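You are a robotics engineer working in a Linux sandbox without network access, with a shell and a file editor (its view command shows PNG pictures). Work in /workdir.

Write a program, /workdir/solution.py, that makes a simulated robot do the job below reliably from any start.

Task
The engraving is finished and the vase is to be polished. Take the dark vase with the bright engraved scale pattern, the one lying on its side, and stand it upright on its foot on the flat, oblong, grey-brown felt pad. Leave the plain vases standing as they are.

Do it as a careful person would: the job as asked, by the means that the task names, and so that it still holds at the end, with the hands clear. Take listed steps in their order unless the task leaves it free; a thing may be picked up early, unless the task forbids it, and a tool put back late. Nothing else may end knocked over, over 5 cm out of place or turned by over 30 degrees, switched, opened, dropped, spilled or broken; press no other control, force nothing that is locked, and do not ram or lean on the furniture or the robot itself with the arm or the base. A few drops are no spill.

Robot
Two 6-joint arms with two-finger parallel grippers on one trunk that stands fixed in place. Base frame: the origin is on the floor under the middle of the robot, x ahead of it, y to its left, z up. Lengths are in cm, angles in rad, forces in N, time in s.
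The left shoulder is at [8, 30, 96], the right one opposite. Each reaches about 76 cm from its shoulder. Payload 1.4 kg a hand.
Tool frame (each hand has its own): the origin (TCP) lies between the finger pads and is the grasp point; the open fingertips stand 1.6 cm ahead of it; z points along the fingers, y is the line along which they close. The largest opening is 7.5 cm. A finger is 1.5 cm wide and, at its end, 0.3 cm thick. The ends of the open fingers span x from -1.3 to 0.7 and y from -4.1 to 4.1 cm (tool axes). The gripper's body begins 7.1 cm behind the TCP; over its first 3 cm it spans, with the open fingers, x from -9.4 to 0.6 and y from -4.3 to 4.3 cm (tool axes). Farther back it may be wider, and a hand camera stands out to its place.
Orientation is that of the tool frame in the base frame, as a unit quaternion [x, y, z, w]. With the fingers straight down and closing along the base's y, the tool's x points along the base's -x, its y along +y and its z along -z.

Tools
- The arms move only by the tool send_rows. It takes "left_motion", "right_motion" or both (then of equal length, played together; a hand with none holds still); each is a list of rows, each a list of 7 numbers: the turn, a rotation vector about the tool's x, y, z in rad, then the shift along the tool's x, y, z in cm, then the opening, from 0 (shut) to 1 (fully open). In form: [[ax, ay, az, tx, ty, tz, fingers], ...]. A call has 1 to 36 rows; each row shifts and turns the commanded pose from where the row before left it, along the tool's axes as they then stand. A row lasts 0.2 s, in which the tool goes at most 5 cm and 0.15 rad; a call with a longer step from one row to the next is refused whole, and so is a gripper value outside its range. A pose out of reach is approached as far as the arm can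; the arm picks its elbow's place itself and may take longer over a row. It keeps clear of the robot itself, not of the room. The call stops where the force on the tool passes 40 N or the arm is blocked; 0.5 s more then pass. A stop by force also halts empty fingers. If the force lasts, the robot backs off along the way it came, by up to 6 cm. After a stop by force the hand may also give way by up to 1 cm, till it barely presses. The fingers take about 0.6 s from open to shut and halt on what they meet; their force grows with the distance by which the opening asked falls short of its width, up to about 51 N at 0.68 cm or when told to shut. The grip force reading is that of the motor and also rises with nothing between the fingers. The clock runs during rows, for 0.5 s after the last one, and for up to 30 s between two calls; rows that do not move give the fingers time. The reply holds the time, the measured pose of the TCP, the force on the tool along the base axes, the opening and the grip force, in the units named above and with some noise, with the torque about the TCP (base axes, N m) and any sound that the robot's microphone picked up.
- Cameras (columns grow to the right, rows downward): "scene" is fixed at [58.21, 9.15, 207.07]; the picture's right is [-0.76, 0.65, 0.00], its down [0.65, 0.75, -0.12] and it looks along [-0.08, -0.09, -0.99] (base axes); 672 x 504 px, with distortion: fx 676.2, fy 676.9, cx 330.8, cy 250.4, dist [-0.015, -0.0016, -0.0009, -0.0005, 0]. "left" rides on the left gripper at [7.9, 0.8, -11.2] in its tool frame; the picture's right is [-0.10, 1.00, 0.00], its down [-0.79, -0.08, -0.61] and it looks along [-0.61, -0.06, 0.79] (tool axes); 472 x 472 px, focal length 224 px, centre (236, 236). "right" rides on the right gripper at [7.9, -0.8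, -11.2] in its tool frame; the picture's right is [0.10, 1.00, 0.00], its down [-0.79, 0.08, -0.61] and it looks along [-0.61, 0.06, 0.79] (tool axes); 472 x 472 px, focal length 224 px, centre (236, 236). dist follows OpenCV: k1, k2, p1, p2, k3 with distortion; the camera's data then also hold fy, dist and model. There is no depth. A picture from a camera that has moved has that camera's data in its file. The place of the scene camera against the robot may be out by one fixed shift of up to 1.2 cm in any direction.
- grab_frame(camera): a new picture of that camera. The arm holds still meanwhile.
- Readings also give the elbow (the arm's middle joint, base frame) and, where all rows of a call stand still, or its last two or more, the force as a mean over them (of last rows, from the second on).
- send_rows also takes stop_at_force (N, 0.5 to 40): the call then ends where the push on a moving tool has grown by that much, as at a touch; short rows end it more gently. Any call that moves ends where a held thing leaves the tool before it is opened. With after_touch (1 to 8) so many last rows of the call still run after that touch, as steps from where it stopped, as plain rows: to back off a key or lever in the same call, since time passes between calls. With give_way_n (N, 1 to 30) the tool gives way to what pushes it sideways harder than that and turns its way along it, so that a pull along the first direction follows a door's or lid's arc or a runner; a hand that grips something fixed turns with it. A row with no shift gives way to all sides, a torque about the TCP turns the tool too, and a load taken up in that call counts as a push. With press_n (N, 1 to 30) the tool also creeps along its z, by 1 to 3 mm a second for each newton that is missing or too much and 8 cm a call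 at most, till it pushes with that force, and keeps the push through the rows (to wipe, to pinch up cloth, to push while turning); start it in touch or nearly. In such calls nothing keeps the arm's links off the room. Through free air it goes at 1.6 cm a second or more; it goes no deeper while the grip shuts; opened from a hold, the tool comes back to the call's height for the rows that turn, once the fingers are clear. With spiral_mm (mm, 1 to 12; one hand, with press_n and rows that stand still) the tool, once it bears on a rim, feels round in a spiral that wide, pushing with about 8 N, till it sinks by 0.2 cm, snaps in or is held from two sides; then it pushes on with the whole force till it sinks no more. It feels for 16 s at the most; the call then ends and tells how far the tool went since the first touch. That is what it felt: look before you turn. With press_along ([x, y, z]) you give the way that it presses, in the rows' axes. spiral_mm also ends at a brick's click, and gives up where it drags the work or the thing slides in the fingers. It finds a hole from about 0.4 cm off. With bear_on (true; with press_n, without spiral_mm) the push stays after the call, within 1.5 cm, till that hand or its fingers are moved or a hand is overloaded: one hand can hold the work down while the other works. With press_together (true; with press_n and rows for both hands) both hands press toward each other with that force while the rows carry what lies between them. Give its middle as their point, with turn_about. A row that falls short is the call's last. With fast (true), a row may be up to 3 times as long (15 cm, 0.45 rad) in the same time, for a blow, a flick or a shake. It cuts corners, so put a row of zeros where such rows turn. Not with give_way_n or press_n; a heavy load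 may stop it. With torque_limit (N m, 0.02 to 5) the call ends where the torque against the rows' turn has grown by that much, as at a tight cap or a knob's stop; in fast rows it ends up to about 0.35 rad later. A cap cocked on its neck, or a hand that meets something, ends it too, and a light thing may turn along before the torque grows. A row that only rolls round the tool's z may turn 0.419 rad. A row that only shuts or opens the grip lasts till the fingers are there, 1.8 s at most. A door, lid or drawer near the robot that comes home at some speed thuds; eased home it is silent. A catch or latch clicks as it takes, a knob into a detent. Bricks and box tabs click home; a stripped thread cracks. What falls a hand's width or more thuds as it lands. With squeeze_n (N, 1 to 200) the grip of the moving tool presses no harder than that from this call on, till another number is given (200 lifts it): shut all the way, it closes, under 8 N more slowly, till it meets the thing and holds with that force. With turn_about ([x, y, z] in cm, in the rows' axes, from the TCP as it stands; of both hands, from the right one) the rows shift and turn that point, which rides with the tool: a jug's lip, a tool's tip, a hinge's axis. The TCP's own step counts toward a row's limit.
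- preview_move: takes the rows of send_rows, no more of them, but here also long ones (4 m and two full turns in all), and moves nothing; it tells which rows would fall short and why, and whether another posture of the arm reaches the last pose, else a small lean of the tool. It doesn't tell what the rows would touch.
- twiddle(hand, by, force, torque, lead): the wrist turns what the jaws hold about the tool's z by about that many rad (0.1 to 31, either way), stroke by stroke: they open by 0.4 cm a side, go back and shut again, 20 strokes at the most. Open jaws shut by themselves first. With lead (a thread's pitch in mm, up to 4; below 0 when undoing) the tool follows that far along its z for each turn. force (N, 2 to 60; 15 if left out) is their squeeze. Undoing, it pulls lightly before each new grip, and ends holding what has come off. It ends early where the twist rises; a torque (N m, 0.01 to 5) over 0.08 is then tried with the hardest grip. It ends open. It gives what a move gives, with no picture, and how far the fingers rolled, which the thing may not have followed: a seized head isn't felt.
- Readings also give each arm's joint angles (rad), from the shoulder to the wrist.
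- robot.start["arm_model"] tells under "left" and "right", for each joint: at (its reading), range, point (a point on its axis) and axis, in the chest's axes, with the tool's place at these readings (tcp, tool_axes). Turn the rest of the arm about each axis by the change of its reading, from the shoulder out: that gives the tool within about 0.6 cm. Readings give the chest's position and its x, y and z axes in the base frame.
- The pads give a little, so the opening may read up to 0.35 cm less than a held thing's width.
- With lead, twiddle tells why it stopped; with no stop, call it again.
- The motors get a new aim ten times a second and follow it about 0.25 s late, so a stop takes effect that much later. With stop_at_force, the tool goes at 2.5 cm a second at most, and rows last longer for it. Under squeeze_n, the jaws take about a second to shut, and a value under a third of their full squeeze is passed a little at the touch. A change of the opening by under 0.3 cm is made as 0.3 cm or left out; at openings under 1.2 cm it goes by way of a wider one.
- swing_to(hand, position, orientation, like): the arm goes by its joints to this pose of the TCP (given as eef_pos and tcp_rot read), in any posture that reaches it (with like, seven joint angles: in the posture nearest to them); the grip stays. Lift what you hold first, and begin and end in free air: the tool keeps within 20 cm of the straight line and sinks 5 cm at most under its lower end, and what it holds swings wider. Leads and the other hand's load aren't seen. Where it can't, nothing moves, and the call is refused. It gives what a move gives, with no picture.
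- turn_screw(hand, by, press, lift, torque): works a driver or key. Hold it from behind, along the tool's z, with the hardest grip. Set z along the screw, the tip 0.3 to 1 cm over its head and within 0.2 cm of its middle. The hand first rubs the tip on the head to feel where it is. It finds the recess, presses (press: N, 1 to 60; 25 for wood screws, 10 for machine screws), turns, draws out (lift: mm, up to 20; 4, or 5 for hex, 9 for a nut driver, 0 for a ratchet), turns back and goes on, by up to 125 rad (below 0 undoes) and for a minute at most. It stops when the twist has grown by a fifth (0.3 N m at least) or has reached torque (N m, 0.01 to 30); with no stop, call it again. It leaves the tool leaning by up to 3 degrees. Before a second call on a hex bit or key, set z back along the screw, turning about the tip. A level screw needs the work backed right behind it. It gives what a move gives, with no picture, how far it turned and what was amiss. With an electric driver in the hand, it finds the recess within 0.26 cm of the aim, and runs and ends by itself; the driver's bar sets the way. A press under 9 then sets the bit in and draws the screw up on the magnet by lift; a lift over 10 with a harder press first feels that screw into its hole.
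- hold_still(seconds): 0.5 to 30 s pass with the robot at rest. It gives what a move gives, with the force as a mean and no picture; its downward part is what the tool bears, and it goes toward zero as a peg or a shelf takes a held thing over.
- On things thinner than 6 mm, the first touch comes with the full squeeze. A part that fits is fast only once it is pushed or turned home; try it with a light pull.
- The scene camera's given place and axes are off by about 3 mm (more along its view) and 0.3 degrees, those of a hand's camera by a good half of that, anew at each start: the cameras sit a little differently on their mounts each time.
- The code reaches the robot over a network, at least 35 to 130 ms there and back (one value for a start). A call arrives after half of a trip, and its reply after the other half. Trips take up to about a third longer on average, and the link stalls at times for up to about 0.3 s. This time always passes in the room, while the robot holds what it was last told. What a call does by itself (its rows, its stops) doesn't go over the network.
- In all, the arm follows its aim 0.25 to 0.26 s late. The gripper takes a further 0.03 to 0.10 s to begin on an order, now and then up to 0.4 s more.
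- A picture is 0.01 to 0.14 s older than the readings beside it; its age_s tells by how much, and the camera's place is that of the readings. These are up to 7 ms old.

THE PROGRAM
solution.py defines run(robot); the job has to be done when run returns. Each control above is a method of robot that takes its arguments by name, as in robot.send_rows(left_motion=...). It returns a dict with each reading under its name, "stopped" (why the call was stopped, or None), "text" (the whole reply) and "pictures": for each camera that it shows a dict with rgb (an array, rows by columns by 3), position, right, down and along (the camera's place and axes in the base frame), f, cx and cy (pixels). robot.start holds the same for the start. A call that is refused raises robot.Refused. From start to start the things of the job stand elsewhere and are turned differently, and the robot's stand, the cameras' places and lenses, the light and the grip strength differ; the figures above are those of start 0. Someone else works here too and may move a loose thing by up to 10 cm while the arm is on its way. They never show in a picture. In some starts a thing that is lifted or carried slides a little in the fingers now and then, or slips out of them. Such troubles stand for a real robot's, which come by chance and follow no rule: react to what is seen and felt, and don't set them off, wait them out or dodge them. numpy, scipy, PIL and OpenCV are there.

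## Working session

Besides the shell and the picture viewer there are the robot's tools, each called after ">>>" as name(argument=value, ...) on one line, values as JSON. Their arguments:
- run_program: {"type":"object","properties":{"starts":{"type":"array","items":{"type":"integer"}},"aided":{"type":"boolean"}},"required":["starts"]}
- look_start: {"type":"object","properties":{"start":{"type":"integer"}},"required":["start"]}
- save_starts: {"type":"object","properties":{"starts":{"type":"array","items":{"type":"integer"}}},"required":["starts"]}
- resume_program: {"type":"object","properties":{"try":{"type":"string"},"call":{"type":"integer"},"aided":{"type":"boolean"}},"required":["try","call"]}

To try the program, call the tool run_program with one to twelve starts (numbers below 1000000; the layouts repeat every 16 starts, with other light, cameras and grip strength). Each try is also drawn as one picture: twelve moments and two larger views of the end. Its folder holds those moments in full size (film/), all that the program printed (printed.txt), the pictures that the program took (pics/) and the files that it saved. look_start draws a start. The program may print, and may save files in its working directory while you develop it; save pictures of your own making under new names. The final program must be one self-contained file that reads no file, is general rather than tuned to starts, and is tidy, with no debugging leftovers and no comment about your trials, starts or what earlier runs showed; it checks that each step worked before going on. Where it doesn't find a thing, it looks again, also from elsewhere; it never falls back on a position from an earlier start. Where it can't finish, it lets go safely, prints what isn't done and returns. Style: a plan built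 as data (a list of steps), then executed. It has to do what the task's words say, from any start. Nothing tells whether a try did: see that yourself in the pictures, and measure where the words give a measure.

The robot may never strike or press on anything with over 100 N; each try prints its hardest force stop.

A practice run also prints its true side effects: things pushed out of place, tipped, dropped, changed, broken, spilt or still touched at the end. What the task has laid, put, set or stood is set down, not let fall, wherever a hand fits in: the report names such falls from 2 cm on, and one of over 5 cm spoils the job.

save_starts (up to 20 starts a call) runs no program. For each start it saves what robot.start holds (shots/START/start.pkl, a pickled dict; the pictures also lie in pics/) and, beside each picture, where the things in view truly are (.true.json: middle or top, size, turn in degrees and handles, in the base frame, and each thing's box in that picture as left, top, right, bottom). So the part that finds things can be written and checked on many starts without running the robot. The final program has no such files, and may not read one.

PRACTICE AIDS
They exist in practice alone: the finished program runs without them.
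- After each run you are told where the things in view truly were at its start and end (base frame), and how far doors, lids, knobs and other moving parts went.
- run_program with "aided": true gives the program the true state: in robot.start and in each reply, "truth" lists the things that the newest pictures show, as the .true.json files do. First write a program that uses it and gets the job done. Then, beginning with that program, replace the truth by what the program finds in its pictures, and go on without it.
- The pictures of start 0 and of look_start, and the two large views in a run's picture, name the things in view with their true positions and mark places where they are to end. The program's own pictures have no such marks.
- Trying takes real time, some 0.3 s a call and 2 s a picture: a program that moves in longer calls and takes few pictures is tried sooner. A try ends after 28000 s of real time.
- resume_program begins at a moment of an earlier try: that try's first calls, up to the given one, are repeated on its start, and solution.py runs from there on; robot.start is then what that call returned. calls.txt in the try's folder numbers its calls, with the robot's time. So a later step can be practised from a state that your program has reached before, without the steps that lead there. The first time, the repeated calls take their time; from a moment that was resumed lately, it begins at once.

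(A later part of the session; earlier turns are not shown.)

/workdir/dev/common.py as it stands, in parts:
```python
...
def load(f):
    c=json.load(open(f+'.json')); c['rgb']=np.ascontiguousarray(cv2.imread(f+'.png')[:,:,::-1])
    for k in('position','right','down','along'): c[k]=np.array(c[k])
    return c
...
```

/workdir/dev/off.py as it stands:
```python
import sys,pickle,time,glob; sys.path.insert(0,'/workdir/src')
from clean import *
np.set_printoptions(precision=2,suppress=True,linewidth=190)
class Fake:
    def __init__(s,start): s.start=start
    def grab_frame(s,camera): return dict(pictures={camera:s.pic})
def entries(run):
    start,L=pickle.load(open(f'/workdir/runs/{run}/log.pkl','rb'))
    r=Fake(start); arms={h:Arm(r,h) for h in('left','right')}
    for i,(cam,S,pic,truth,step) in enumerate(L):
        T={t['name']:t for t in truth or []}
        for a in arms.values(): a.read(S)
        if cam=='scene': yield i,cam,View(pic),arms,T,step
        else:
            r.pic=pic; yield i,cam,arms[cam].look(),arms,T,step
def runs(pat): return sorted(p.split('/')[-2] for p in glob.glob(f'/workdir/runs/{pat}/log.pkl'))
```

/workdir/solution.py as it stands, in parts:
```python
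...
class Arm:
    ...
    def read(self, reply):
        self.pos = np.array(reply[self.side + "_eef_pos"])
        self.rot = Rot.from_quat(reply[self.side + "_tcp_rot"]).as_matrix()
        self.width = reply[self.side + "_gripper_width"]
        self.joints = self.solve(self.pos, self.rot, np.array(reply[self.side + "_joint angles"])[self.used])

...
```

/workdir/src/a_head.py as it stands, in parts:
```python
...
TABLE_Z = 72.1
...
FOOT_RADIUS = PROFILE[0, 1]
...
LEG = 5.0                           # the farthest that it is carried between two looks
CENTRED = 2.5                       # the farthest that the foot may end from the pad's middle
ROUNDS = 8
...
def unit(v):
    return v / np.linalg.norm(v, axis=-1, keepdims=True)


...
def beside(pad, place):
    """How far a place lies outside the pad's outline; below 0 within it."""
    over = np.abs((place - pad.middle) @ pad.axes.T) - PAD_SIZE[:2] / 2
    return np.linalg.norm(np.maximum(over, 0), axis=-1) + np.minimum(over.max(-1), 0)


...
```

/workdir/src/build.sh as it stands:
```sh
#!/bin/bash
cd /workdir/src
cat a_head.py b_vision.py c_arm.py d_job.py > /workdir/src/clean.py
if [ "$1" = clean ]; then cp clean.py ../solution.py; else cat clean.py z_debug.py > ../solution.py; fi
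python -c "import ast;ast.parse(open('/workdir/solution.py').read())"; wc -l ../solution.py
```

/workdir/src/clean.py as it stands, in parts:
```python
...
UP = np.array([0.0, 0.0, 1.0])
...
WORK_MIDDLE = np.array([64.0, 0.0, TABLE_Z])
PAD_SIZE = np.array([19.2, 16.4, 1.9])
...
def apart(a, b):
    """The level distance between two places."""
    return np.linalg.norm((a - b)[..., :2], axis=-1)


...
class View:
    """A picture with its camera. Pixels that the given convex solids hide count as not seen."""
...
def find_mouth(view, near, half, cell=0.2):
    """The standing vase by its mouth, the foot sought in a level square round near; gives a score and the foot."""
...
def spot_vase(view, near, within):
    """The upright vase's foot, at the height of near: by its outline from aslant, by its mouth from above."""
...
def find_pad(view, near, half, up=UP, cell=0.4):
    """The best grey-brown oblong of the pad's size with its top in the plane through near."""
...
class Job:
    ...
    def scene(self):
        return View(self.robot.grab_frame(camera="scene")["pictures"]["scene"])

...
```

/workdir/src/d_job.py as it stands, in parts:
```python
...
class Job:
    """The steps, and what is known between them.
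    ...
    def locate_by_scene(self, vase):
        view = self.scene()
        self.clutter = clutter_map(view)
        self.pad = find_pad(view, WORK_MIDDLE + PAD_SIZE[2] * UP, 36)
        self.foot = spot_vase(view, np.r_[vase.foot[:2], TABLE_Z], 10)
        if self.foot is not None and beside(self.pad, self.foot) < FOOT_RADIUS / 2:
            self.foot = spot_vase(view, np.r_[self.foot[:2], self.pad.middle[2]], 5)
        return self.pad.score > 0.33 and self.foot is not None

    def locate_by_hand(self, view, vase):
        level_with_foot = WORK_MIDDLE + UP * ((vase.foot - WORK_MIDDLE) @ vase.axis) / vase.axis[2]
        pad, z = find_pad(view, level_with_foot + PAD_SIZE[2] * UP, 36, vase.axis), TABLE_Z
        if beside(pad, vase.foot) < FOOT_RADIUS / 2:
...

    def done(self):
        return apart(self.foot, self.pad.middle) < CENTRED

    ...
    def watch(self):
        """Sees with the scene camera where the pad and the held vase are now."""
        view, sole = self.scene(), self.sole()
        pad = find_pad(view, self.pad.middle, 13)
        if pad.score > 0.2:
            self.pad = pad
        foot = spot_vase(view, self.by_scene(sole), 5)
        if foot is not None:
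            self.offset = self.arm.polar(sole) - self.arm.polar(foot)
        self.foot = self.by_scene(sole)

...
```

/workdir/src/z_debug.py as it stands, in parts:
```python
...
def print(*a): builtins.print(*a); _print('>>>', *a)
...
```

View /workdir/pics/ends.png

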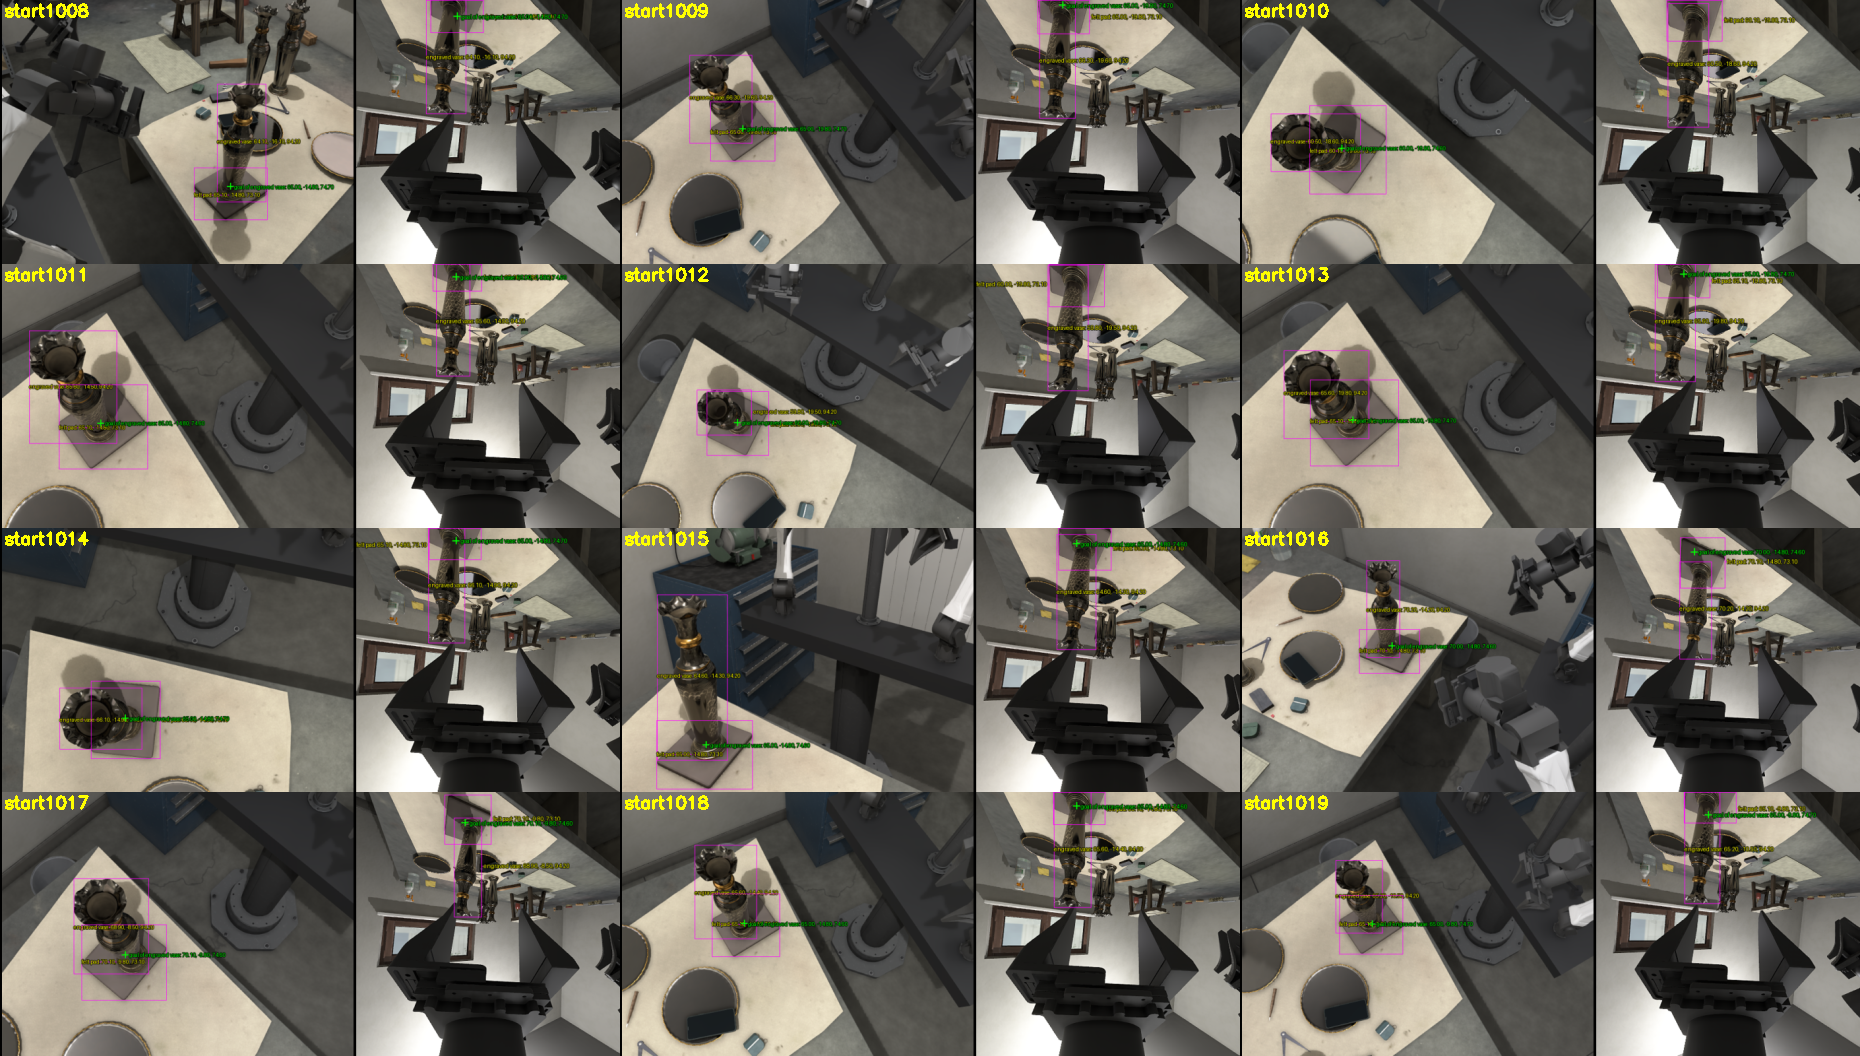

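>>> run_program(starts=[1020,1021,1022,1023,5120,5121,5129,5131,77772,77773,77774,77775])

```text
start 1020: the program ran to its end; ended at 89 s after 60 calls; force stops 0; side effects: none; picture: runs/018_start1020/film.png
truly, at the start (base frame, cm): engraved vase middle [57.2, 19.9, 92.3], turned 79.0 degrees; felt pad middle [65.1, -9.8, 73.1]; earphone case ring middle [75.1, 29.9, 72.9], turned to -0.0 degrees (shut 0.0, open 75.0); earphone case middle [78.3, 30.3, 73.2], turned -162.0 degrees; earphone case lid middle [79.2, 27.8, 73.7], turned to 28.0 degrees (shut 0.0, open 100.0)
truly, at the end (base frame, cm): engraved vase middle [65.3, -10.2, 94.2], turned 56.0 degrees; felt pad middle [65.1, -9.8, 73.1]
truly, parts that move: earphone case ring turns from 0 (shut) to 75 (open) degrees: -0 at the start, -0 to -0 on the way, -0 at the end; earphone case lid turns from 0 (shut) to 100 (open) degrees: 28 at the start, 28 to 28 on the way, 28 at the end
The engraved vase stands upright on the felt pad.

start 1021: the program ran to its end; ended at 92 s after 59 calls; force stops 0; side effects: none; picture: runs/018_start1021/film.png
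truly, at the start (base frame, cm): engraved vase middle [58.7, 18.1, 92.3], turned 93.0 degrees; felt pad middle [65.1, -14.8, 73.1]; earphone case middle [78.3, 25.3, 73.2], turned -162.0 degrees; earphone case lid middle [79.2, 22.8, 73.7], turned to 28.0 degrees (shut 0.0, open 100.0)
truly, at the end (base frame, cm): engraved vase middle [65.4, -14.6, 94.2], turned 68.0 degrees; felt pad middle [65.1, -14.8, 73.1]
truly, parts that move: earphone case lid turns from 0 (shut) to 100 (open) degrees: 28 at the start, 28 to 28 on the way, 28 at the end
The engraved vase stands upright on the felt pad.

start 1022: the program ran to its end; ended at 94 s after 63 calls; force stops 0; side effects: none; picture: runs/018_start1022/film.png
truly, at the start (base frame, cm): engraved vase middle [57.7, 14.8, 92.3], turned -113.0 degrees; felt pad middle [60.1, -14.8, 73.1]; earphone case middle [73.3, 25.3, 73.2], turned -162.0 degrees; earphone case lid middle [74.2, 22.8, 73.7], turned to 28.0 degrees (shut 0.0, open 100.0)
truly, at the end (base frame, cm): engraved vase middle [61.0, -14.4, 94.2], turned -138.0 degrees; felt pad middle [60.1, -14.8, 73.1]
truly, parts that move: earphone case lid turns from 0 (shut) to 100 (open) degrees: 28 at the start, 28 to 28 on the way, 28 at the end; earphone case lid turns from 0 (shut) to 100 (open) degrees: 28 at the start, 28 to 28 on the way, 28 at the end; earphone case lid turns from 0 (shut) to 100 (open) degrees: -0 at the start, -0 to -0 on the way, -0 at the end
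The engraved vase stands upright on the felt pad.

start 1023: the program ran to its end; ended at 87 s after 57 calls; force stops 0; side effects: none; picture: runs/018_start1023/film.png
truly, at the start (base frame, cm): engraved vase middle [65.7, 7.9, 92.3], turned 87.0 degrees; felt pad middle [70.1, -14.8, 73.1]
truly, at the end (base frame, cm): engraved vase middle [70.5, -14.6, 94.2], turned 69.0 degrees; felt pad middle [70.1, -14.8, 73.1]
truly, parts that move: earphone case lid turns from 0 (shut) to 100 (open) degrees: 28 at the start, 28 to 28 on the way, 28 at the end
The engraved vase stands upright on the felt pad.

start 5120: the program ran to its end; ended at 89 s after 63 calls; force stops 0; side effects: none; picture: runs/018_start5120/film.png
truly, at the start (base frame, cm): engraved vase middle [59.8, 16.4, 92.3], turned -58.0 degrees; felt pad middle [65.1, -14.8, 73.1]; earphone case middle [78.3, 25.3, 73.2], turned -162.0 degrees; earphone case lid middle [79.2, 22.8, 73.7], turned to 28.0 degrees (shut 0.0, open 100.0)
truly, at the end (base frame, cm): engraved vase middle [65.9, -14.3, 94.2], turned -86.0 degrees; felt pad middle [65.1, -14.8, 73.1]
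truly, parts that move: earphone case lid turns from 0 (shut) to 100 (open) degrees: 28 at the start, 28 to 28 on the way, 28 at the end
The engraved vase stands upright on the felt pad.

start 5121: the program ran to its end; ended at 165 s after 112 calls; force stops 0; side effects: none; picture: runs/018_start5121/film.png
truly, at the start (base frame, cm): engraved vase middle [68.8, 21.3, 92.3], turned -85.0 degrees; felt pad middle [65.1, -19.8, 73.1]; earphone case middle [78.3, 20.4, 73.2], turned -162.0 degrees; earphone case lid middle [79.2, 17.8, 73.7], turned to 28.0 degrees (shut 0.0, open 100.0)
truly, at the end (base frame, cm): engraved vase middle [64.8, -19.3, 94.2], turned -125.0 degrees; felt pad middle [65.1, -19.8, 73.1]
truly, parts that move: earphone case lid turns from 0 (shut) to 100 (open) degrees: 28 at the start, 28 to 28 on the way, 28 at the end; earphone case lid turns from 0 (shut) to 100 (open) degrees: 28 at the start, 28 to 28 on the way, 28 at the end; earphone case lid turns from 0 (shut) to 100 (open) degrees: -0 at the start, -0 to -0 on the way, -0 at the end; earphone case ring turns from 0 (shut) to 75 (open) degrees: -0 at the start, -0 to -0 on the way, -0 at the end
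The engraved vase stands upright on the felt pad.

start 5129: the program ran to its end; ended at 155 s after 103 calls; force stops 0; side effects: none; picture: runs/018_start5129/film.png
truly, at the start (base frame, cm): engraved vase middle [75.9, 14.3, 92.3], turned -91.0 degrees; felt pad middle [70.1, -9.8, 73.1]
truly, at the end (base frame, cm): engraved vase middle [69.1, -6.9, 94.2], turned -107.0 degrees; felt pad middle [70.1, -9.8, 73.1]
truly, parts that move: earphone case lid turns from 0 (shut) to 100 (open) degrees: 28 at the start, 28 to 28 on the way, 28 at the end; earphone case lid turns from 0 (shut) to 100 (open) degrees: 28 at the start, 28 to 28 on the way, 28 at the end; earphone case lid turns from 0 (shut) to 100 (open) degrees: -0 at the start, -0 to -0 on the way, -0 at the end
Could not lift the vase: it has slipped and needs a new grip.
The engraved vase stands upright on the felt pad.

start 5131: the program ran to its end; ended at 105 s after 68 calls; force stops 0; side effects: none; picture: runs/018_start5131/film.png
truly, at the start (base frame, cm): engraved vase middle [61.3, 32.2, 92.3], turned 37.0 degrees; felt pad middle [65.1, -9.8, 73.1]; earphone case middle [78.3, 30.3, 73.2], turned -162.0 degrees; earphone case lid middle [79.2, 27.8, 73.7], turned to 28.0 degrees (shut 0.0, open 100.0)
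truly, at the end (base frame, cm): engraved vase middle [65.7, -9.8, 94.2], turned 1.0 degrees; felt pad middle [65.1, -9.8, 73.1]
truly, parts that move: earphone case lid turns from 0 (shut) to 100 (open) degrees: 28 at the start, 28 to 28 on the way, 28 at the end; earphone case lid turns from 0 (shut) to 100 (open) degrees: 28 at the start, 28 to 28 on the way, 28 at the end; earphone case lid turns from 0 (shut) to 100 (open) degrees: -0 at the start, -0 to -0 on the way, -0 at the end
The engraved vase stands upright on the felt pad.

start 77772: the program ran to its end; ended at 97 s after 66 calls; force stops 0; side effects: none; picture: runs/018_start77772/film.png
truly, at the start (base frame, cm): engraved vase middle [57.2, 19.9, 92.3], turned 79.0 degrees; felt pad middle [65.1, -9.8, 73.1]; earphone case ring middle [75.1, 29.9, 72.9], turned to -0.0 degrees (shut 0.0, open 75.0); earphone case middle [78.3, 30.3, 73.2], turned -162.0 degrees; earphone case lid middle [79.2, 27.8, 73.7], turned to 28.0 degrees (shut 0.0, open 100.0)
truly, at the end (base frame, cm): engraved vase middle [65.8, -10.0, 94.2], turned 58.0 degrees; felt pad middle [65.1, -9.8, 73.1]
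truly, parts that move: earphone case ring turns from 0 (shut) to 75 (open) degrees: -0 at the start, -0 to -0 on the way, -0 at the end; earphone case lid turns from 0 (shut) to 100 (open) degrees: 28 at the start, 28 to 28 on the way, 28 at the end
The engraved vase stands upright on the felt pad.

start 77773: the program ran to its end; ended at 94 s after 63 calls; force stops 0; side effects: none; picture: runs/018_start77773/film.png
truly, at the start (base frame, cm): engraved vase middle [58.7, 18.1, 92.3], turned 93.0 degrees; felt pad middle [65.1, -14.8, 73.1]; earphone case ring middle [75.1, 24.9, 72.9], turned to -0.0 degrees (shut 0.0, open 75.0); earphone case middle [78.3, 25.3, 73.2], turned -162.0 degrees; earphone case lid middle [79.2, 22.8, 73.7], turned to 28.0 degrees (shut 0.0, open 100.0)
truly, at the end (base frame, cm): engraved vase middle [66.0, -14.1, 94.2], turned 65.0 degrees; felt pad middle [65.1, -14.8, 73.1]
truly, parts that move: earphone case ring turns from 0 (shut) to 75 (open) degrees: -0 at the start, -0 to -0 on the way, -0 at the end; earphone case lid turns from 0 (shut) to 100 (open) degrees: 28 at the start, 28 to 28 on the way, 28 at the end
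The engraved vase stands upright on the felt pad.

start 77774: the program ran to its end; ended at 90 s after 62 calls; force stops 0; side effects: none; picture: runs/018_start77774/film.png
truly, at the start (base frame, cm): engraved vase middle [57.7, 14.8, 92.3], turned -113.0 degrees; felt pad middle [60.1, -14.8, 73.1]; earphone case middle [73.3, 25.3, 73.2], turned -162.0 degrees; earphone case lid middle [74.2, 22.8, 73.7], turned to 28.0 degrees (shut 0.0, open 100.0)
truly, at the end (base frame, cm): engraved vase middle [60.8, -15.1, 94.2], turned -140.0 degrees; felt pad middle [60.1, -14.8, 73.1]
truly, parts that move: earphone case lid turns from 0 (shut) to 100 (open) degrees: 28 at the start, 28 to 28 on the way, 28 at the end
The engraved vase stands upright on the felt pad.

start 77775: the program ran to its end; ended at 81 s after 57 calls; force stops 0; side effects: none; picture: runs/018_start77775/film.png
truly, at the start (base frame, cm): engraved vase middle [65.7, 7.9, 92.3], turned 87.0 degrees; felt pad middle [70.1, -14.8, 73.1]; earphone case ring middle [80.1, 24.9, 72.9], turned to -0.0 degrees (shut 0.0, open 75.0)
truly, at the end (base frame, cm): engraved vase middle [70.9, -15.1, 94.2], turned 67.0 degrees; felt pad middle [70.1, -14.8, 73.1]
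truly, parts that move: earphone case ring turns from 0 (shut) to 75 (open) degrees: -0 at the start, -0 to -0 on the way, -0 at the end; earphone case lid turns from 0 (shut) to 100 (open) degrees: 28 at the start, 28 to 28 on the way, 28 at the end
The engraved vase stands upright on the felt pad.
```

View /workdir/runs/018_start5129/film.png

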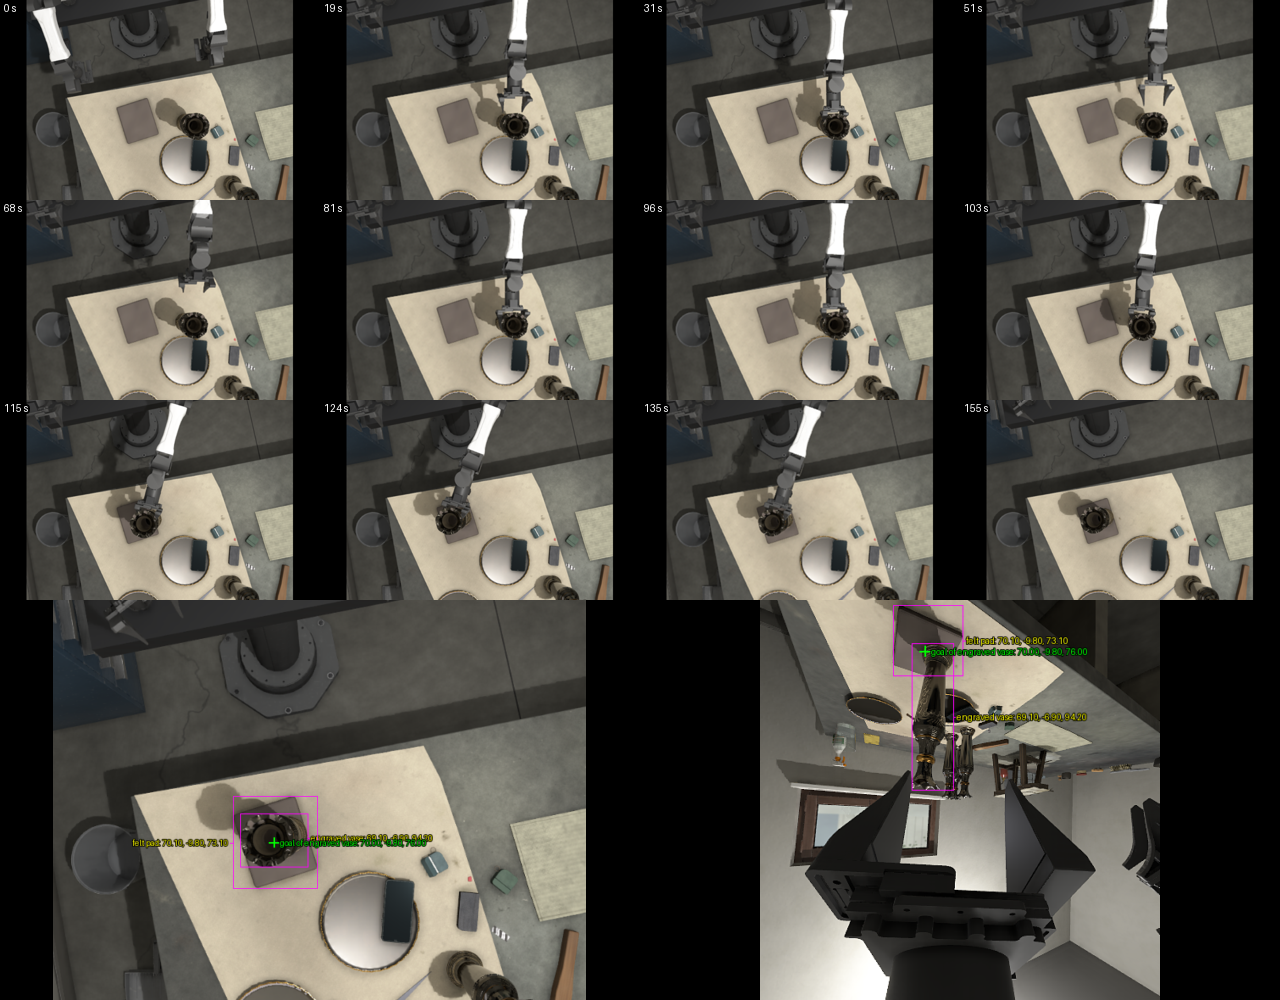

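```bash
cd /workdir; ls runs/018_start5129/pics | grep png | tr '\n' ' '; echo; cat $(ls runs/018_start5129/pics/*scene.json | tail -1); echo; python - <<'E'
import json,numpy as np
t=json.load(open('/workdir/shots/9/pics/000_scene.true.json'))
p=[x for x in t['things'] if x['name']=='felt pad'][0]; c=np.array(p['corners'])[:,:2]; print(p)
f=np.array([69.1,-6.9])
for a,b in zip(c,np.roll(c,-1,0)):
    d=(b-a)/np.linalg.norm(b-a); print('foot rim inside this edge by %.1f'%(abs(d[0]*(f-a)[1]-d[1]*(f-a)[0])-4.64))
E
```

```text
000_left.png 000_right.png 000_scene.png 003_left.png 004_right.png 005_scene.png 008_left.png 011_left.png 013_left.png 016_left.png 018_left.png 022_left.png 024_left.png 025_scene.png 029_left.png 043_left.png 044_right.png 045_scene.png 048_left.png 051_left.png 053_left.png 056_left.png 058_left.png 062_left.png 065_left.png 068_left.png 069_scene.png 074_left.png 078_left.png 079_scene.png 081_left.png 082_scene.png 084_left.png 085_scene.png 087_left.png 088_scene.png 090_left.png 091_scene.png 093_left.png 094_scene.png 096_left.png 097_scene.png 099_left.png 100_scene.png 116_left.png 117_right.png 118_scene.png 
{"position": [68.7, 1.55, 211.69], "right": [0.1886, 0.9821, 0.0], "down": [0.9805, -0.1882, -0.057], "along": [-0.0559, 0.0107, -0.9984], "f": 676.2, "cx": 330.8, "cy": 250.4, "fy": 676.9, "dist": [-0.015, -0.0016, -0.0009, -0.0005, 0], "model": "radial", "age_s": 0.046}
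{'name': 'felt pad', 'centre': [70.1, -9.8, 73.1], 'corners': [[80.5, -16.9, 73.1], [78.7, -0.6, 73.1], [59.6, -2.8, 73.1], [61.4, -19.1, 73.1]], 'top_z': 74.0, 'box': [185, 248, 315, 390]}
foot rim inside this edge by 5.6
foot rim inside this edge by 0.5
foot rim inside this edge by 4.4
foot rim inside this edge by 6.6
```

```bash
cd /workdir; cat > dev/replay.py <<'E'
"""replay.py run first: pad and vase estimates from a clean run's saved scene pictures"""
import sys,glob,json; sys.path.insert(0,'/workdir/src')
from clean import *
from PIL import Image
np.set_printoptions(precision=2,suppress=True,linewidth=190)
def load(f):
    p=json.load(open(f[:-4]+'.json')); p['rgb']=np.array(Image.open(f).convert('RGB')); return View(p)
if __name__=='__main__':
    fs=sorted(glob.glob(f'/workdir/runs/{sys.argv[1]}/pics/*scene.png'))
    p0=find_pad(load(fs[1]),WORK_MIDDLE+PAD_SIZE[2]*UP,36)
    for f in fs[1:]:
        v=load(f); n=int(f.split('/')[-1][:3]); p=find_pad(v,p0.middle,13)
        z=72.1 if n<int(sys.argv[2]) else 74.0 if f==fs[-1] else 76.7
        s,foot=find_mouth(v,np.r_[68,0,z],22)
        print(n,'pad %.2f'%p.score,p.middle,'mouth %.2f'%s,foot,'apart %.1f'%apart(foot,p.middle))
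E
python dev/replay.py 018_start5129 70; sed -n '95,118p' runs/018_start5129/calls.txt | tr '\n' ';'; python - <<'E'
import cv2,numpy as np
d='/workdir/runs/018_start5129/pics/'
ims=[cv2.resize(cv2.imread(d+f'{n:03d}_scene.png')[200:400,170:370],(460,460),interpolation=cv2.INTER_CUBIC) for n in (5,91,94,97,100,118)]
cv2.imwrite('/workdir/pics/a.png',np.vstack([np.hstack(ims[:3]),np.hstack(ims[3:])]))
E
```

```text
5 pad 0.61 [69.78 -9.05 74.  ] mouth 0.91 [75.4 14.6 72.1] apart 24.3
25 pad 0.61 [69.78 -9.05 74.  ] mouth 0.87 [75.6 14.8 72.1] apart 24.5
45 pad 0.60 [69.82 -9.44 74.  ] mouth 0.91 [75.  14.2 72.1] apart 24.2
69 pad 0.60 [69.78 -9.05 74.  ] mouth 0.88 [75.2 14.2 72.1] apart 23.9
79 pad 0.53 [69.82 -9.44 74.  ] mouth 0.89 [74.6  9.4 76.7] apart 19.4
82 pad 0.45 [69.82 -9.44 74.  ] mouth 0.89 [73.6  4.8 76.7] apart 14.7
85 pad 0.33 [70.22 -9.4  74.  ] mouth 0.86 [72.  -0.2 76.7] apart 9.4
88 pad 0.31 [70.22 -9.4  74.  ] mouth 0.79 [71.  -3.6 76.7] apart 5.9
91 pad 0.35 [70.22 -9.4  74.  ] mouth 0.73 [70.  -6.  76.7] apart 3.4
94 pad 0.37 [70.13 -8.61 74.  ] mouth 0.74 [68.8 -8.8 76.7] apart 1.3
97 pad 0.35 [70.13 -8.61 74.  ] mouth 0.72 [69.  -8.8 76.7] apart 1.1
100 pad 0.31 [70.17 -9.   74.  ] mouth 0.71 [69.4 -8.  76.7] apart 1.3
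118 pad 0.42 [69.78 -9.05 74.  ] mouth 0.74 [69.  -7.2 74. ] apart 2.0
95 141.0 s send_rows;96 142.6 s send_rows;97 146.6 s send_rows;98 150.2 s send_rows;99 151.5 s swing_to;100 152.6 s swing_to;101 152.6 s grab_frame;102 152.7 s grab_frame;103 155.0 s grab_frame;
```

View /workdir/pics/a.png

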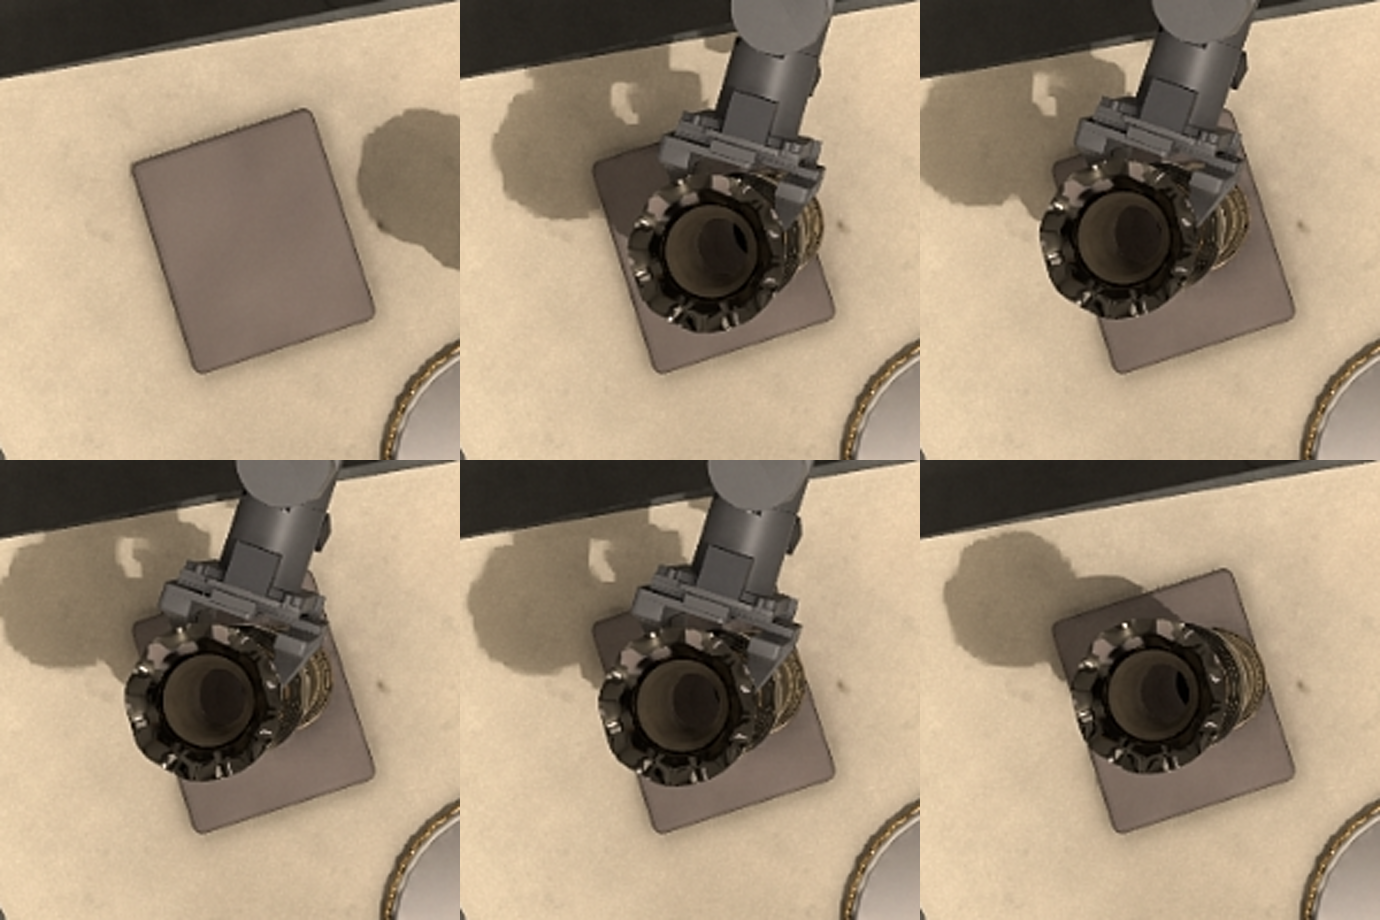

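```bash
cd /workdir/dev; cat > final_err.py <<'E'
from off import *
from multiprocessing import Pool
def one(run):
    E=[e for e in entries(run) if e[1]=='scene']
    first,last=E[0],E[-1]
    T=last[4]
    if 'engraved vase' not in T or 'felt pad' not in T: return None
    tv=np.array(T['engraved vase']['centre']); tp=np.array(T['felt pad']['centre'])
    if apart(tv,tp)>5: return None
    p0=find_pad(first[2],WORK_MIDDLE+PAD_SIZE[2]*UP,36); p1=find_pad(last[2],WORK_MIDDLE+PAD_SIZE[2]*UP,36)
    f=spot_vase(last[2],np.r_[tv[:2],74.0],5)
    if f is None: return None
    return run,unit(last[2].pos-tp)[2],(tv-tp)[:2],((f-p0.middle)-(tv-tp))[:2],((f-p1.middle)-(tv-tp))[:2],p0.score,p1.score
if __name__=='__main__':
    cv2.setNumThreads(1)
    with Pool(4) as P: R=[r for r in P.map(one,runs('01[2-6]_*')) if r]
    for r in R: print(r[0],'steep %.2f'%r[1],'true',r[2],'err(first pad)',r[3],'err(last pad)',r[4],'%.2f %.2f'%r[5:])
    for k in (3,4):
        e=np.array([r[k] for r in R]); n=np.linalg.norm(e,axis=1); print('mean',e.mean(0),'rms %.2f max %.2f'%(np.sqrt((n**2).mean()),n.max()))
    print('true mean',np.mean([r[2] for r in R],0))
E
nproc; time python final_err.py
```

```text
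2
012_start1 steep 0.96 true [ 0.5 -1.2] err(first pad) [-0.59  0.57] err(last pad) [-0.55  0.18] 0.66 0.51
012_start2 steep 0.96 true [ 0.4 -0.1] err(first pad) [-0.3  -0.03] err(last pad) [-0.26 -0.43] 0.66 0.47
012_start3 steep 0.95 true [0.7 0.4] err(first pad) [0.05 0.12] err(last pad) [ 0.09 -0.28] 0.68 0.54
012_start4 steep 0.96 true [0.2 0.1] err(first pad) [ 0.16 -0.28] err(last pad) [ 0.2  -0.68] 0.65 0.51
012_start5 steep 1.00 true [0.8 0.5] err(first pad) [0.09 0.22] err(last pad) [-0.07 -0.12] 0.62 0.42
012_start9 steep 0.99 true [-1.5  0.7] err(first pad) [ 0.13 -0.4 ] err(last pad) [-0.27 -0.44] 0.63 0.48
013_start0 steep 0.98 true [0.8 0.6] err(first pad) [-0.06 -0.28] err(last pad) [ 0.06 -0.64] 0.63 0.46
013_start11 steep 0.94 true [0.4 0.4] err(first pad) [ 0.28 -0.61] err(last pad) [ 0.32 -1.  ] 0.66 0.49
013_start16 steep 0.82 true [0.1 0.5] err(first pad) [-0.45 -0.81] err(last pad) [-0.85 -0.85] 0.71 0.57
013_start36 steep 0.80 true [0.6 0.2] err(first pad) [1.07 1.28] err(last pad) [0.67 1.23] 0.69 0.49
013_start38 steep 0.86 true [ 0.3 -0.1] err(first pad) [-0.17 -0.88] err(last pad) [-0.19 -1.24] 0.63 0.62
013_start7 steep 0.97 true [0.5 0.2] err(first pad) [-0.24 -0.  ] err(last pad) [-0.19 -0.4 ] 0.63 0.50
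014_start10 steep 0.94 true [ 0.3 -0.5] err(first pad) [-0.77 -0.23] err(last pad) [-0.72 -0.63] 0.65 0.51
014_start12 steep 0.95 true [-0.9  0.2] err(first pad) [ 0.78 -0.56] err(last pad) [ 0.82 -0.96] 0.66 0.49
014_start16 steep 0.82 true [1.8 0.2] err(first pad) [-1.   -0.45] err(last pad) [-1.4 -0.5] 0.71 0.55
014_start38 steep 0.86 true [0.7 0.6] err(first pad) [-0.28 -1.02] err(last pad) [-0.31 -1.38] 0.63 0.62
014_start7 steep 0.97 true [0.3 0.4] err(first pad) [ 0.06 -0.  ] err(last pad) [ 0.11 -0.4 ] 0.63 0.50
014_start8 steep 0.97 true [0.5 0. ] err(first pad) [0.14 0.26] err(last pad) [ 0.18 -0.14] 0.67 0.44
015_start14 steep 0.98 true [-0.1  0.5] err(first pad) [0.16 0.11] err(last pad) [0.16 0.11] 0.68 0.50
015_start15 steep 0.97 true [1.1 0.6] err(first pad) [0.18 0.06] err(last pad) [ 0.22 -0.34] 0.64 0.51
015_start17 steep 0.93 true [0.6 0.8] err(first pad) [-0.17 -0.22] err(last pad) [-0.13 -0.62] 0.65 0.51
015_start18 steep 0.94 true [0.5 0.2] err(first pad) [-0.18 -0.08] err(last pad) [-0.14 -0.48] 0.68 0.53
015_start19 steep 0.95 true [0.7 0.3] err(first pad) [ 0.03 -0.03] err(last pad) [-0.24 -0.44] 0.68 0.49
015_start20 steep 0.93 true [0.3 0.3] err(first pad) [-0.5   0.17] err(last pad) [-0.6 -0.3] 0.69 0.50
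015_start21 steep 0.96 true [ 0.9 -0.1] err(first pad) [0.2  0.33] err(last pad) [ 0.09 -0.18] 0.61 0.52
015_start22 steep 0.96 true [ 0.6 -0.1] err(first pad) [0.2  0.44] err(last pad) [0.25 0.04] 0.58 0.51
015_start24 steep 0.95 true [ 0.3 -0.5] err(first pad) [0.29 0.25] err(last pad) [ 0.34 -0.14] 0.68 0.51
015_start25 steep 0.96 true [-1.   0.4] err(first pad) [-0.12 -0.2 ] err(last pad) [-0.12 -0.2 ] 0.69 0.53
015_start27 steep 0.95 true [ 0.3 -0.2] err(first pad) [ 0.14 -0.09] err(last pad) [ 0.18 -0.49] 0.68 0.52
015_start29 steep 0.93 true [ 0.6 -0.3] err(first pad) [-0.01 -0.08] err(last pad) [ 0.04 -0.48] 0.68 0.54
016_start32 steep 0.94 true [0.3 0.1] err(first pad) [-0.07 -0.15] err(last pad) [-0.03 -0.55] 0.69 0.51
016_start34 steep 0.98 true [0.4 0.4] err(first pad) [0.26 0.12] err(last pad) [0.26 0.12] 0.68 0.50
016_start35 steep 0.95 true [ 0.6 -0.1] err(first pad) [-0.08 -0.03] err(last pad) [-0.04 -0.43] 0.69 0.54
016_start37 steep 0.98 true [0.6 0.7] err(first pad) [ 0.44 -0.14] err(last pad) [ 0.27 -0.46] 0.64 0.44
016_start39 steep 0.98 true [0.3 0.2] err(first pad) [-0.01 -0.2 ] err(last pad) [ 0.03 -0.59] 0.65 0.51
016_start42 steep 0.94 true [ 0.  -0.8] err(first pad) [-0.05 -0.04] err(last pad) [-0.01 -0.44] 0.64 0.50
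016_start44 steep 0.93 true [0.4 0.7] err(first pad) [ 0.24 -0.61] err(last pad) [ 0.28 -1.01] 0.64 0.48
016_start45 steep 0.98 true [0.1 0.4] err(first pad) [0.4  0.28] err(last pad) [ 0.06 -0.07] 0.64 0.43
mean [ 0.01 -0.08] rms 0.57 max 1.66
mean [-0.04 -0.41] rms 0.72 max 1.48
true mean [0.37 0.17]
real	0m46.814s
user	1m27.654s
sys	0m1.536s
```

```bash
cd /workdir/src && cp ../solution.py ../dev/solution_v1_24of24.py && python - <<'E'
def sub(f,a,b):
    s=open(f).read(); assert s.count(a)==1,(f,a); open(f,'w').write(s.replace(a,b))
sub('a_head.py','CENTRED = 2.5 ','CENTRED = 1.8 ')
sub('d_job.py','''        self.pad = find_pad(view, WORK_MIDDLE + PAD_SIZE[2] * UP, 36)
        self.foot = spot_vase(view, np.r_[vase.foot[:2], TABLE_Z], 10)
        if self.foot is not None and beside(self.pad, self.foot) < FOOT_RADIUS / 2:
            self.foot = spot_vase(view, np.r_[self.foot[:2], self.pad.middle[2]], 5)
        return self.pad.score > 0.33 and self.foot is not None
''','''        pad = find_pad(view, WORK_MIDDLE + PAD_SIZE[2] * UP, 36)
        self.foot = spot_vase(view, np.r_[vase.foot[:2], TABLE_Z], 10)
        if pad.score < 0.33 or self.foot is None:
            return False
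        self.note_pad(pad)
        if beside(self.pad, self.foot) < FOOT_RADIUS / 2:
            self.foot = spot_vase(view, np.r_[self.foot[:2], self.pad.middle[2]], 5)
        return self.foot is not None
''')
sub('d_job.py','''    def done(self):
''','''    def note_pad(self, pad):
        """Keeps the clearest sighting of the pad, unless it has moved since."""
        if not self.pad or pad.score > self.pad.score or apart(pad.middle, self.pad.middle) > 1.5:
            self.pad = pad

    def done(self):
''')
sub('d_job.py','''        if pad.score > 0.2:
            self.pad = pad
''','''        if pad.score > 0.2:
            self.note_pad(pad)
''')
E
./build.sh; cat >> ../solution.py <<'E'

# ---- test: the first placing is aimed 3 cm wide, so that the vase has to be taken from the pad again
_T = dict(n=0)
_pl, _gl = Job.plan, Job.goal
def _goal(s):
    r = _gl(s)
    if not _T['n'] and beside(s.pad, r) < 0:
        a = int(s.pad.middle[0] * 1000) % 4
        r = r + 3 * s.pad.axes[a % 2] * (1 if a < 2 else -1)
    return r
_sd = Job.set_down
def _set_down(s):
    if beside(s.pad, s.foot) < 0: _T['n'] += 1
    _sd(s)
Job.goal, Job.set_down = _goal, _set_down
E
```

```text
922 ../solution.py
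```

>>> run_program(starts=[5129,16,36,38,8,37,45,1015], aided=true)

```text
start 5129: the program ran to its end; ended at 238 s after 150 calls; force stops 0; side effects: none; picture: runs/019_start5129/film.png
truly, at the start (base frame, cm): engraved vase middle [75.9, 14.3, 92.3], turned -91.0 degrees; felt pad middle [70.1, -9.8, 73.1]
truly, at the end (base frame, cm): engraved vase middle [70.1, -8.9, 94.2], turned -120.0 degrees; felt pad middle [70.1, -9.8, 73.1]
truly, parts that move: earphone case lid turns from 0 (shut) to 100 (open) degrees: 28 at the start, 28 to 28 on the way, 28 at the end; earphone case lid turns from 0 (shut) to 100 (open) degrees: 28 at the start, 28 to 28 on the way, 28 at the end; earphone case lid turns from 0 (shut) to 100 (open) degrees: -0 at the start, -0 to -0 on the way, -0 at the end
Could not lift the vase: it has slipped and needs a new grip.
The engraved vase stands upright on the felt pad.

start 16: the program ran to its end; ended at 168 s after 105 calls; force stops 0; side effects: none; picture: runs/019_start16/film.png
truly, at the start (base frame, cm): engraved vase middle [59.8, 16.4, 92.3], turned -58.0 degrees; felt pad middle [65.1, -14.8, 73.1]; earphone case middle [78.3, 25.3, 73.2], turned -162.0 degrees; earphone case lid middle [79.2, 22.8, 73.7], turned to 28.0 degrees (shut 0.0, open 100.0)
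truly, at the end (base frame, cm): engraved vase middle [65.4, -14.6, 94.2], turned -85.0 degrees; felt pad middle [65.0, -14.8, 73.1]
truly, parts that move: earphone case lid turns from 0 (shut) to 100 (open) degrees: 28 at the start, 28 to 28 on the way, 28 at the end
The engraved vase stands upright on the felt pad.

start 36: the program ran to its end; ended at 166 s after 110 calls; force stops 0; side effects: none; picture: runs/019_start36/film.png
truly, at the start (base frame, cm): engraved vase middle [52.5, 12.6, 92.3], turned 59.0 degrees; felt pad middle [60.1, -19.8, 73.1]; earphone case middle [73.3, 20.3, 73.2], turned -162.0 degrees; earphone case lid middle [74.2, 17.8, 73.7], turned to 28.0 degrees (shut 0.0, open 100.0); bit of red wax middle [79.4, 27.7, 72.4], turned -90.0 degrees
truly, at the end (base frame, cm): engraved vase middle [59.2, -20.3, 94.2], turned 25.0 degrees; felt pad middle [60.0, -19.8, 73.1]
truly, parts that move: earphone case lid turns from 0 (shut) to 100 (open) degrees: 28 at the start, 28 to 28 on the way, 28 at the end
The engraved vase stands upright on the felt pad.

start 38: the program ran to its end; ended at 244 s after 143 calls; force stops 0; side effects: none; picture: runs/019_start38/film.png
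truly, at the start (base frame, cm): engraved vase middle [61.4, 5.6, 92.3], turned -105.0 degrees; felt pad middle [65.1, -14.8, 73.1]; earphone case middle [78.3, 25.3, 73.2], turned -162.0 degrees; earphone case lid middle [79.2, 22.8, 73.7], turned to 28.0 degrees (shut 0.0, open 100.0)
truly, at the end (base frame, cm): engraved vase middle [65.9, -13.4, 94.2], turned -121.0 degrees; felt pad middle [65.0, -14.8, 73.1]
truly, parts that move: earphone case lid turns from 0 (shut) to 100 (open) degrees: 28 at the start, 28 to 28 on the way, 28 at the end
The engraved vase stands upright on the felt pad.

start 8: the program ran to its end; ended at 163 s after 107 calls; force stops 0; side effects: none; picture: runs/019_start8/film.png
truly, at the start (base frame, cm): engraved vase middle [63.8, 10.3, 92.3], turned 47.0 degrees; felt pad middle [70.1, -14.8, 73.1]; earphone case ring middle [80.1, 24.9, 72.9], turned to -0.0 degrees (shut 0.0, open 75.0)
truly, at the end (base frame, cm): engraved vase middle [70.3, -15.0, 94.2], turned 25.0 degrees; felt pad middle [70.0, -14.8, 73.1]
truly, parts that move: earphone case ring turns from 0 (shut) to 75 (open) degrees: -0 at the start, -0 to -0 on the way, -0 at the end; earphone case lid turns from 0 (shut) to 100 (open) degrees: 28 at the start, 28 to 28 on the way, 28 at the end
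The engraved vase stands upright on the felt pad.

start 37: the program ran to its end; ended at 139 s after 92 calls; force stops 0; side effects: none; picture: runs/019_start37/film.png
truly, at the start (base frame, cm): engraved vase middle [61.5, 2.1, 92.3], turned -68.0 degrees; felt pad middle [65.1, -19.8, 73.1]; earphone case middle [78.3, 20.3, 73.2], turned -162.0 degrees; earphone case lid middle [79.2, 17.8, 73.7], turned to 28.0 degrees (shut 0.0, open 100.0)
truly, at the end (base frame, cm): engraved vase middle [66.2, -19.0, 94.2], turned -87.0 degrees; felt pad middle [65.0, -19.8, 73.1]
truly, parts that move: earphone case lid turns from 0 (shut) to 100 (open) degrees: 28 at the start, 28 to 28 on the way, 28 at the end
The engraved vase stands upright on the felt pad.

start 45: the program ran to its end; ended at 288 s after 189 calls; force stops 0; side effects: none; picture: runs/019_start45/film.png
truly, at the start (base frame, cm): engraved vase middle [58.7, 18.1, 92.3], turned 93.0 degrees; felt pad middle [65.1, -14.8, 73.1]; earphone case middle [78.3, 25.3, 73.2], turned -162.0 degrees; earphone case lid middle [79.2, 22.8, 73.7], turned to 28.0 degrees (shut 0.0, open 100.0)
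truly, at the end (base frame, cm): engraved vase middle [63.8, -15.2, 94.2], turned 64.0 degrees; felt pad middle [65.1, -14.8, 73.1]
truly, parts that move: earphone case lid turns from 0 (shut) to 100 (open) degrees: 28 at the start, 28 to 28 on the way, 28 at the end; earphone case lid turns from 0 (shut) to 100 (open) degrees: 28 at the start, 28 to 28 on the way, 28 at the end; earphone case lid turns from 0 (shut) to 100 (open) degrees: -0 at the start, -0 to -0 on the way, -0 at the end
Could not lift the vase: the right arm was stopped (stopped in row 9 (right hand): the held thing left the tool; the commanded pose is now the measured one).
The engraved vase stands upright on the felt pad.

start 1015: the program ran to its end; ended at 175 s after 110 calls; force stops 0; side effects: none; picture: runs/019_start1015/film.png
truly, at the start (base frame, cm): engraved vase middle [69.0, 8.7, 92.3], turned 126.0 degrees; felt pad middle [65.1, -14.8, 73.1]; earphone case middle [78.3, 25.3, 73.2], turned -162.0 degrees; earphone case lid middle [79.2, 22.8, 73.7], turned to 28.0 degrees (shut 0.0, open 100.0)
truly, at the end (base frame, cm): engraved vase middle [66.3, -14.0, 94.2], turned 107.0 degrees; felt pad middle [65.0, -14.8, 73.1]
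truly, parts that move: earphone case lid turns from 0 (shut) to 100 (open) degrees: 28 at the start, 28 to 28 on the way, 28 at the end
The engraved vase stands upright on the felt pad.
```

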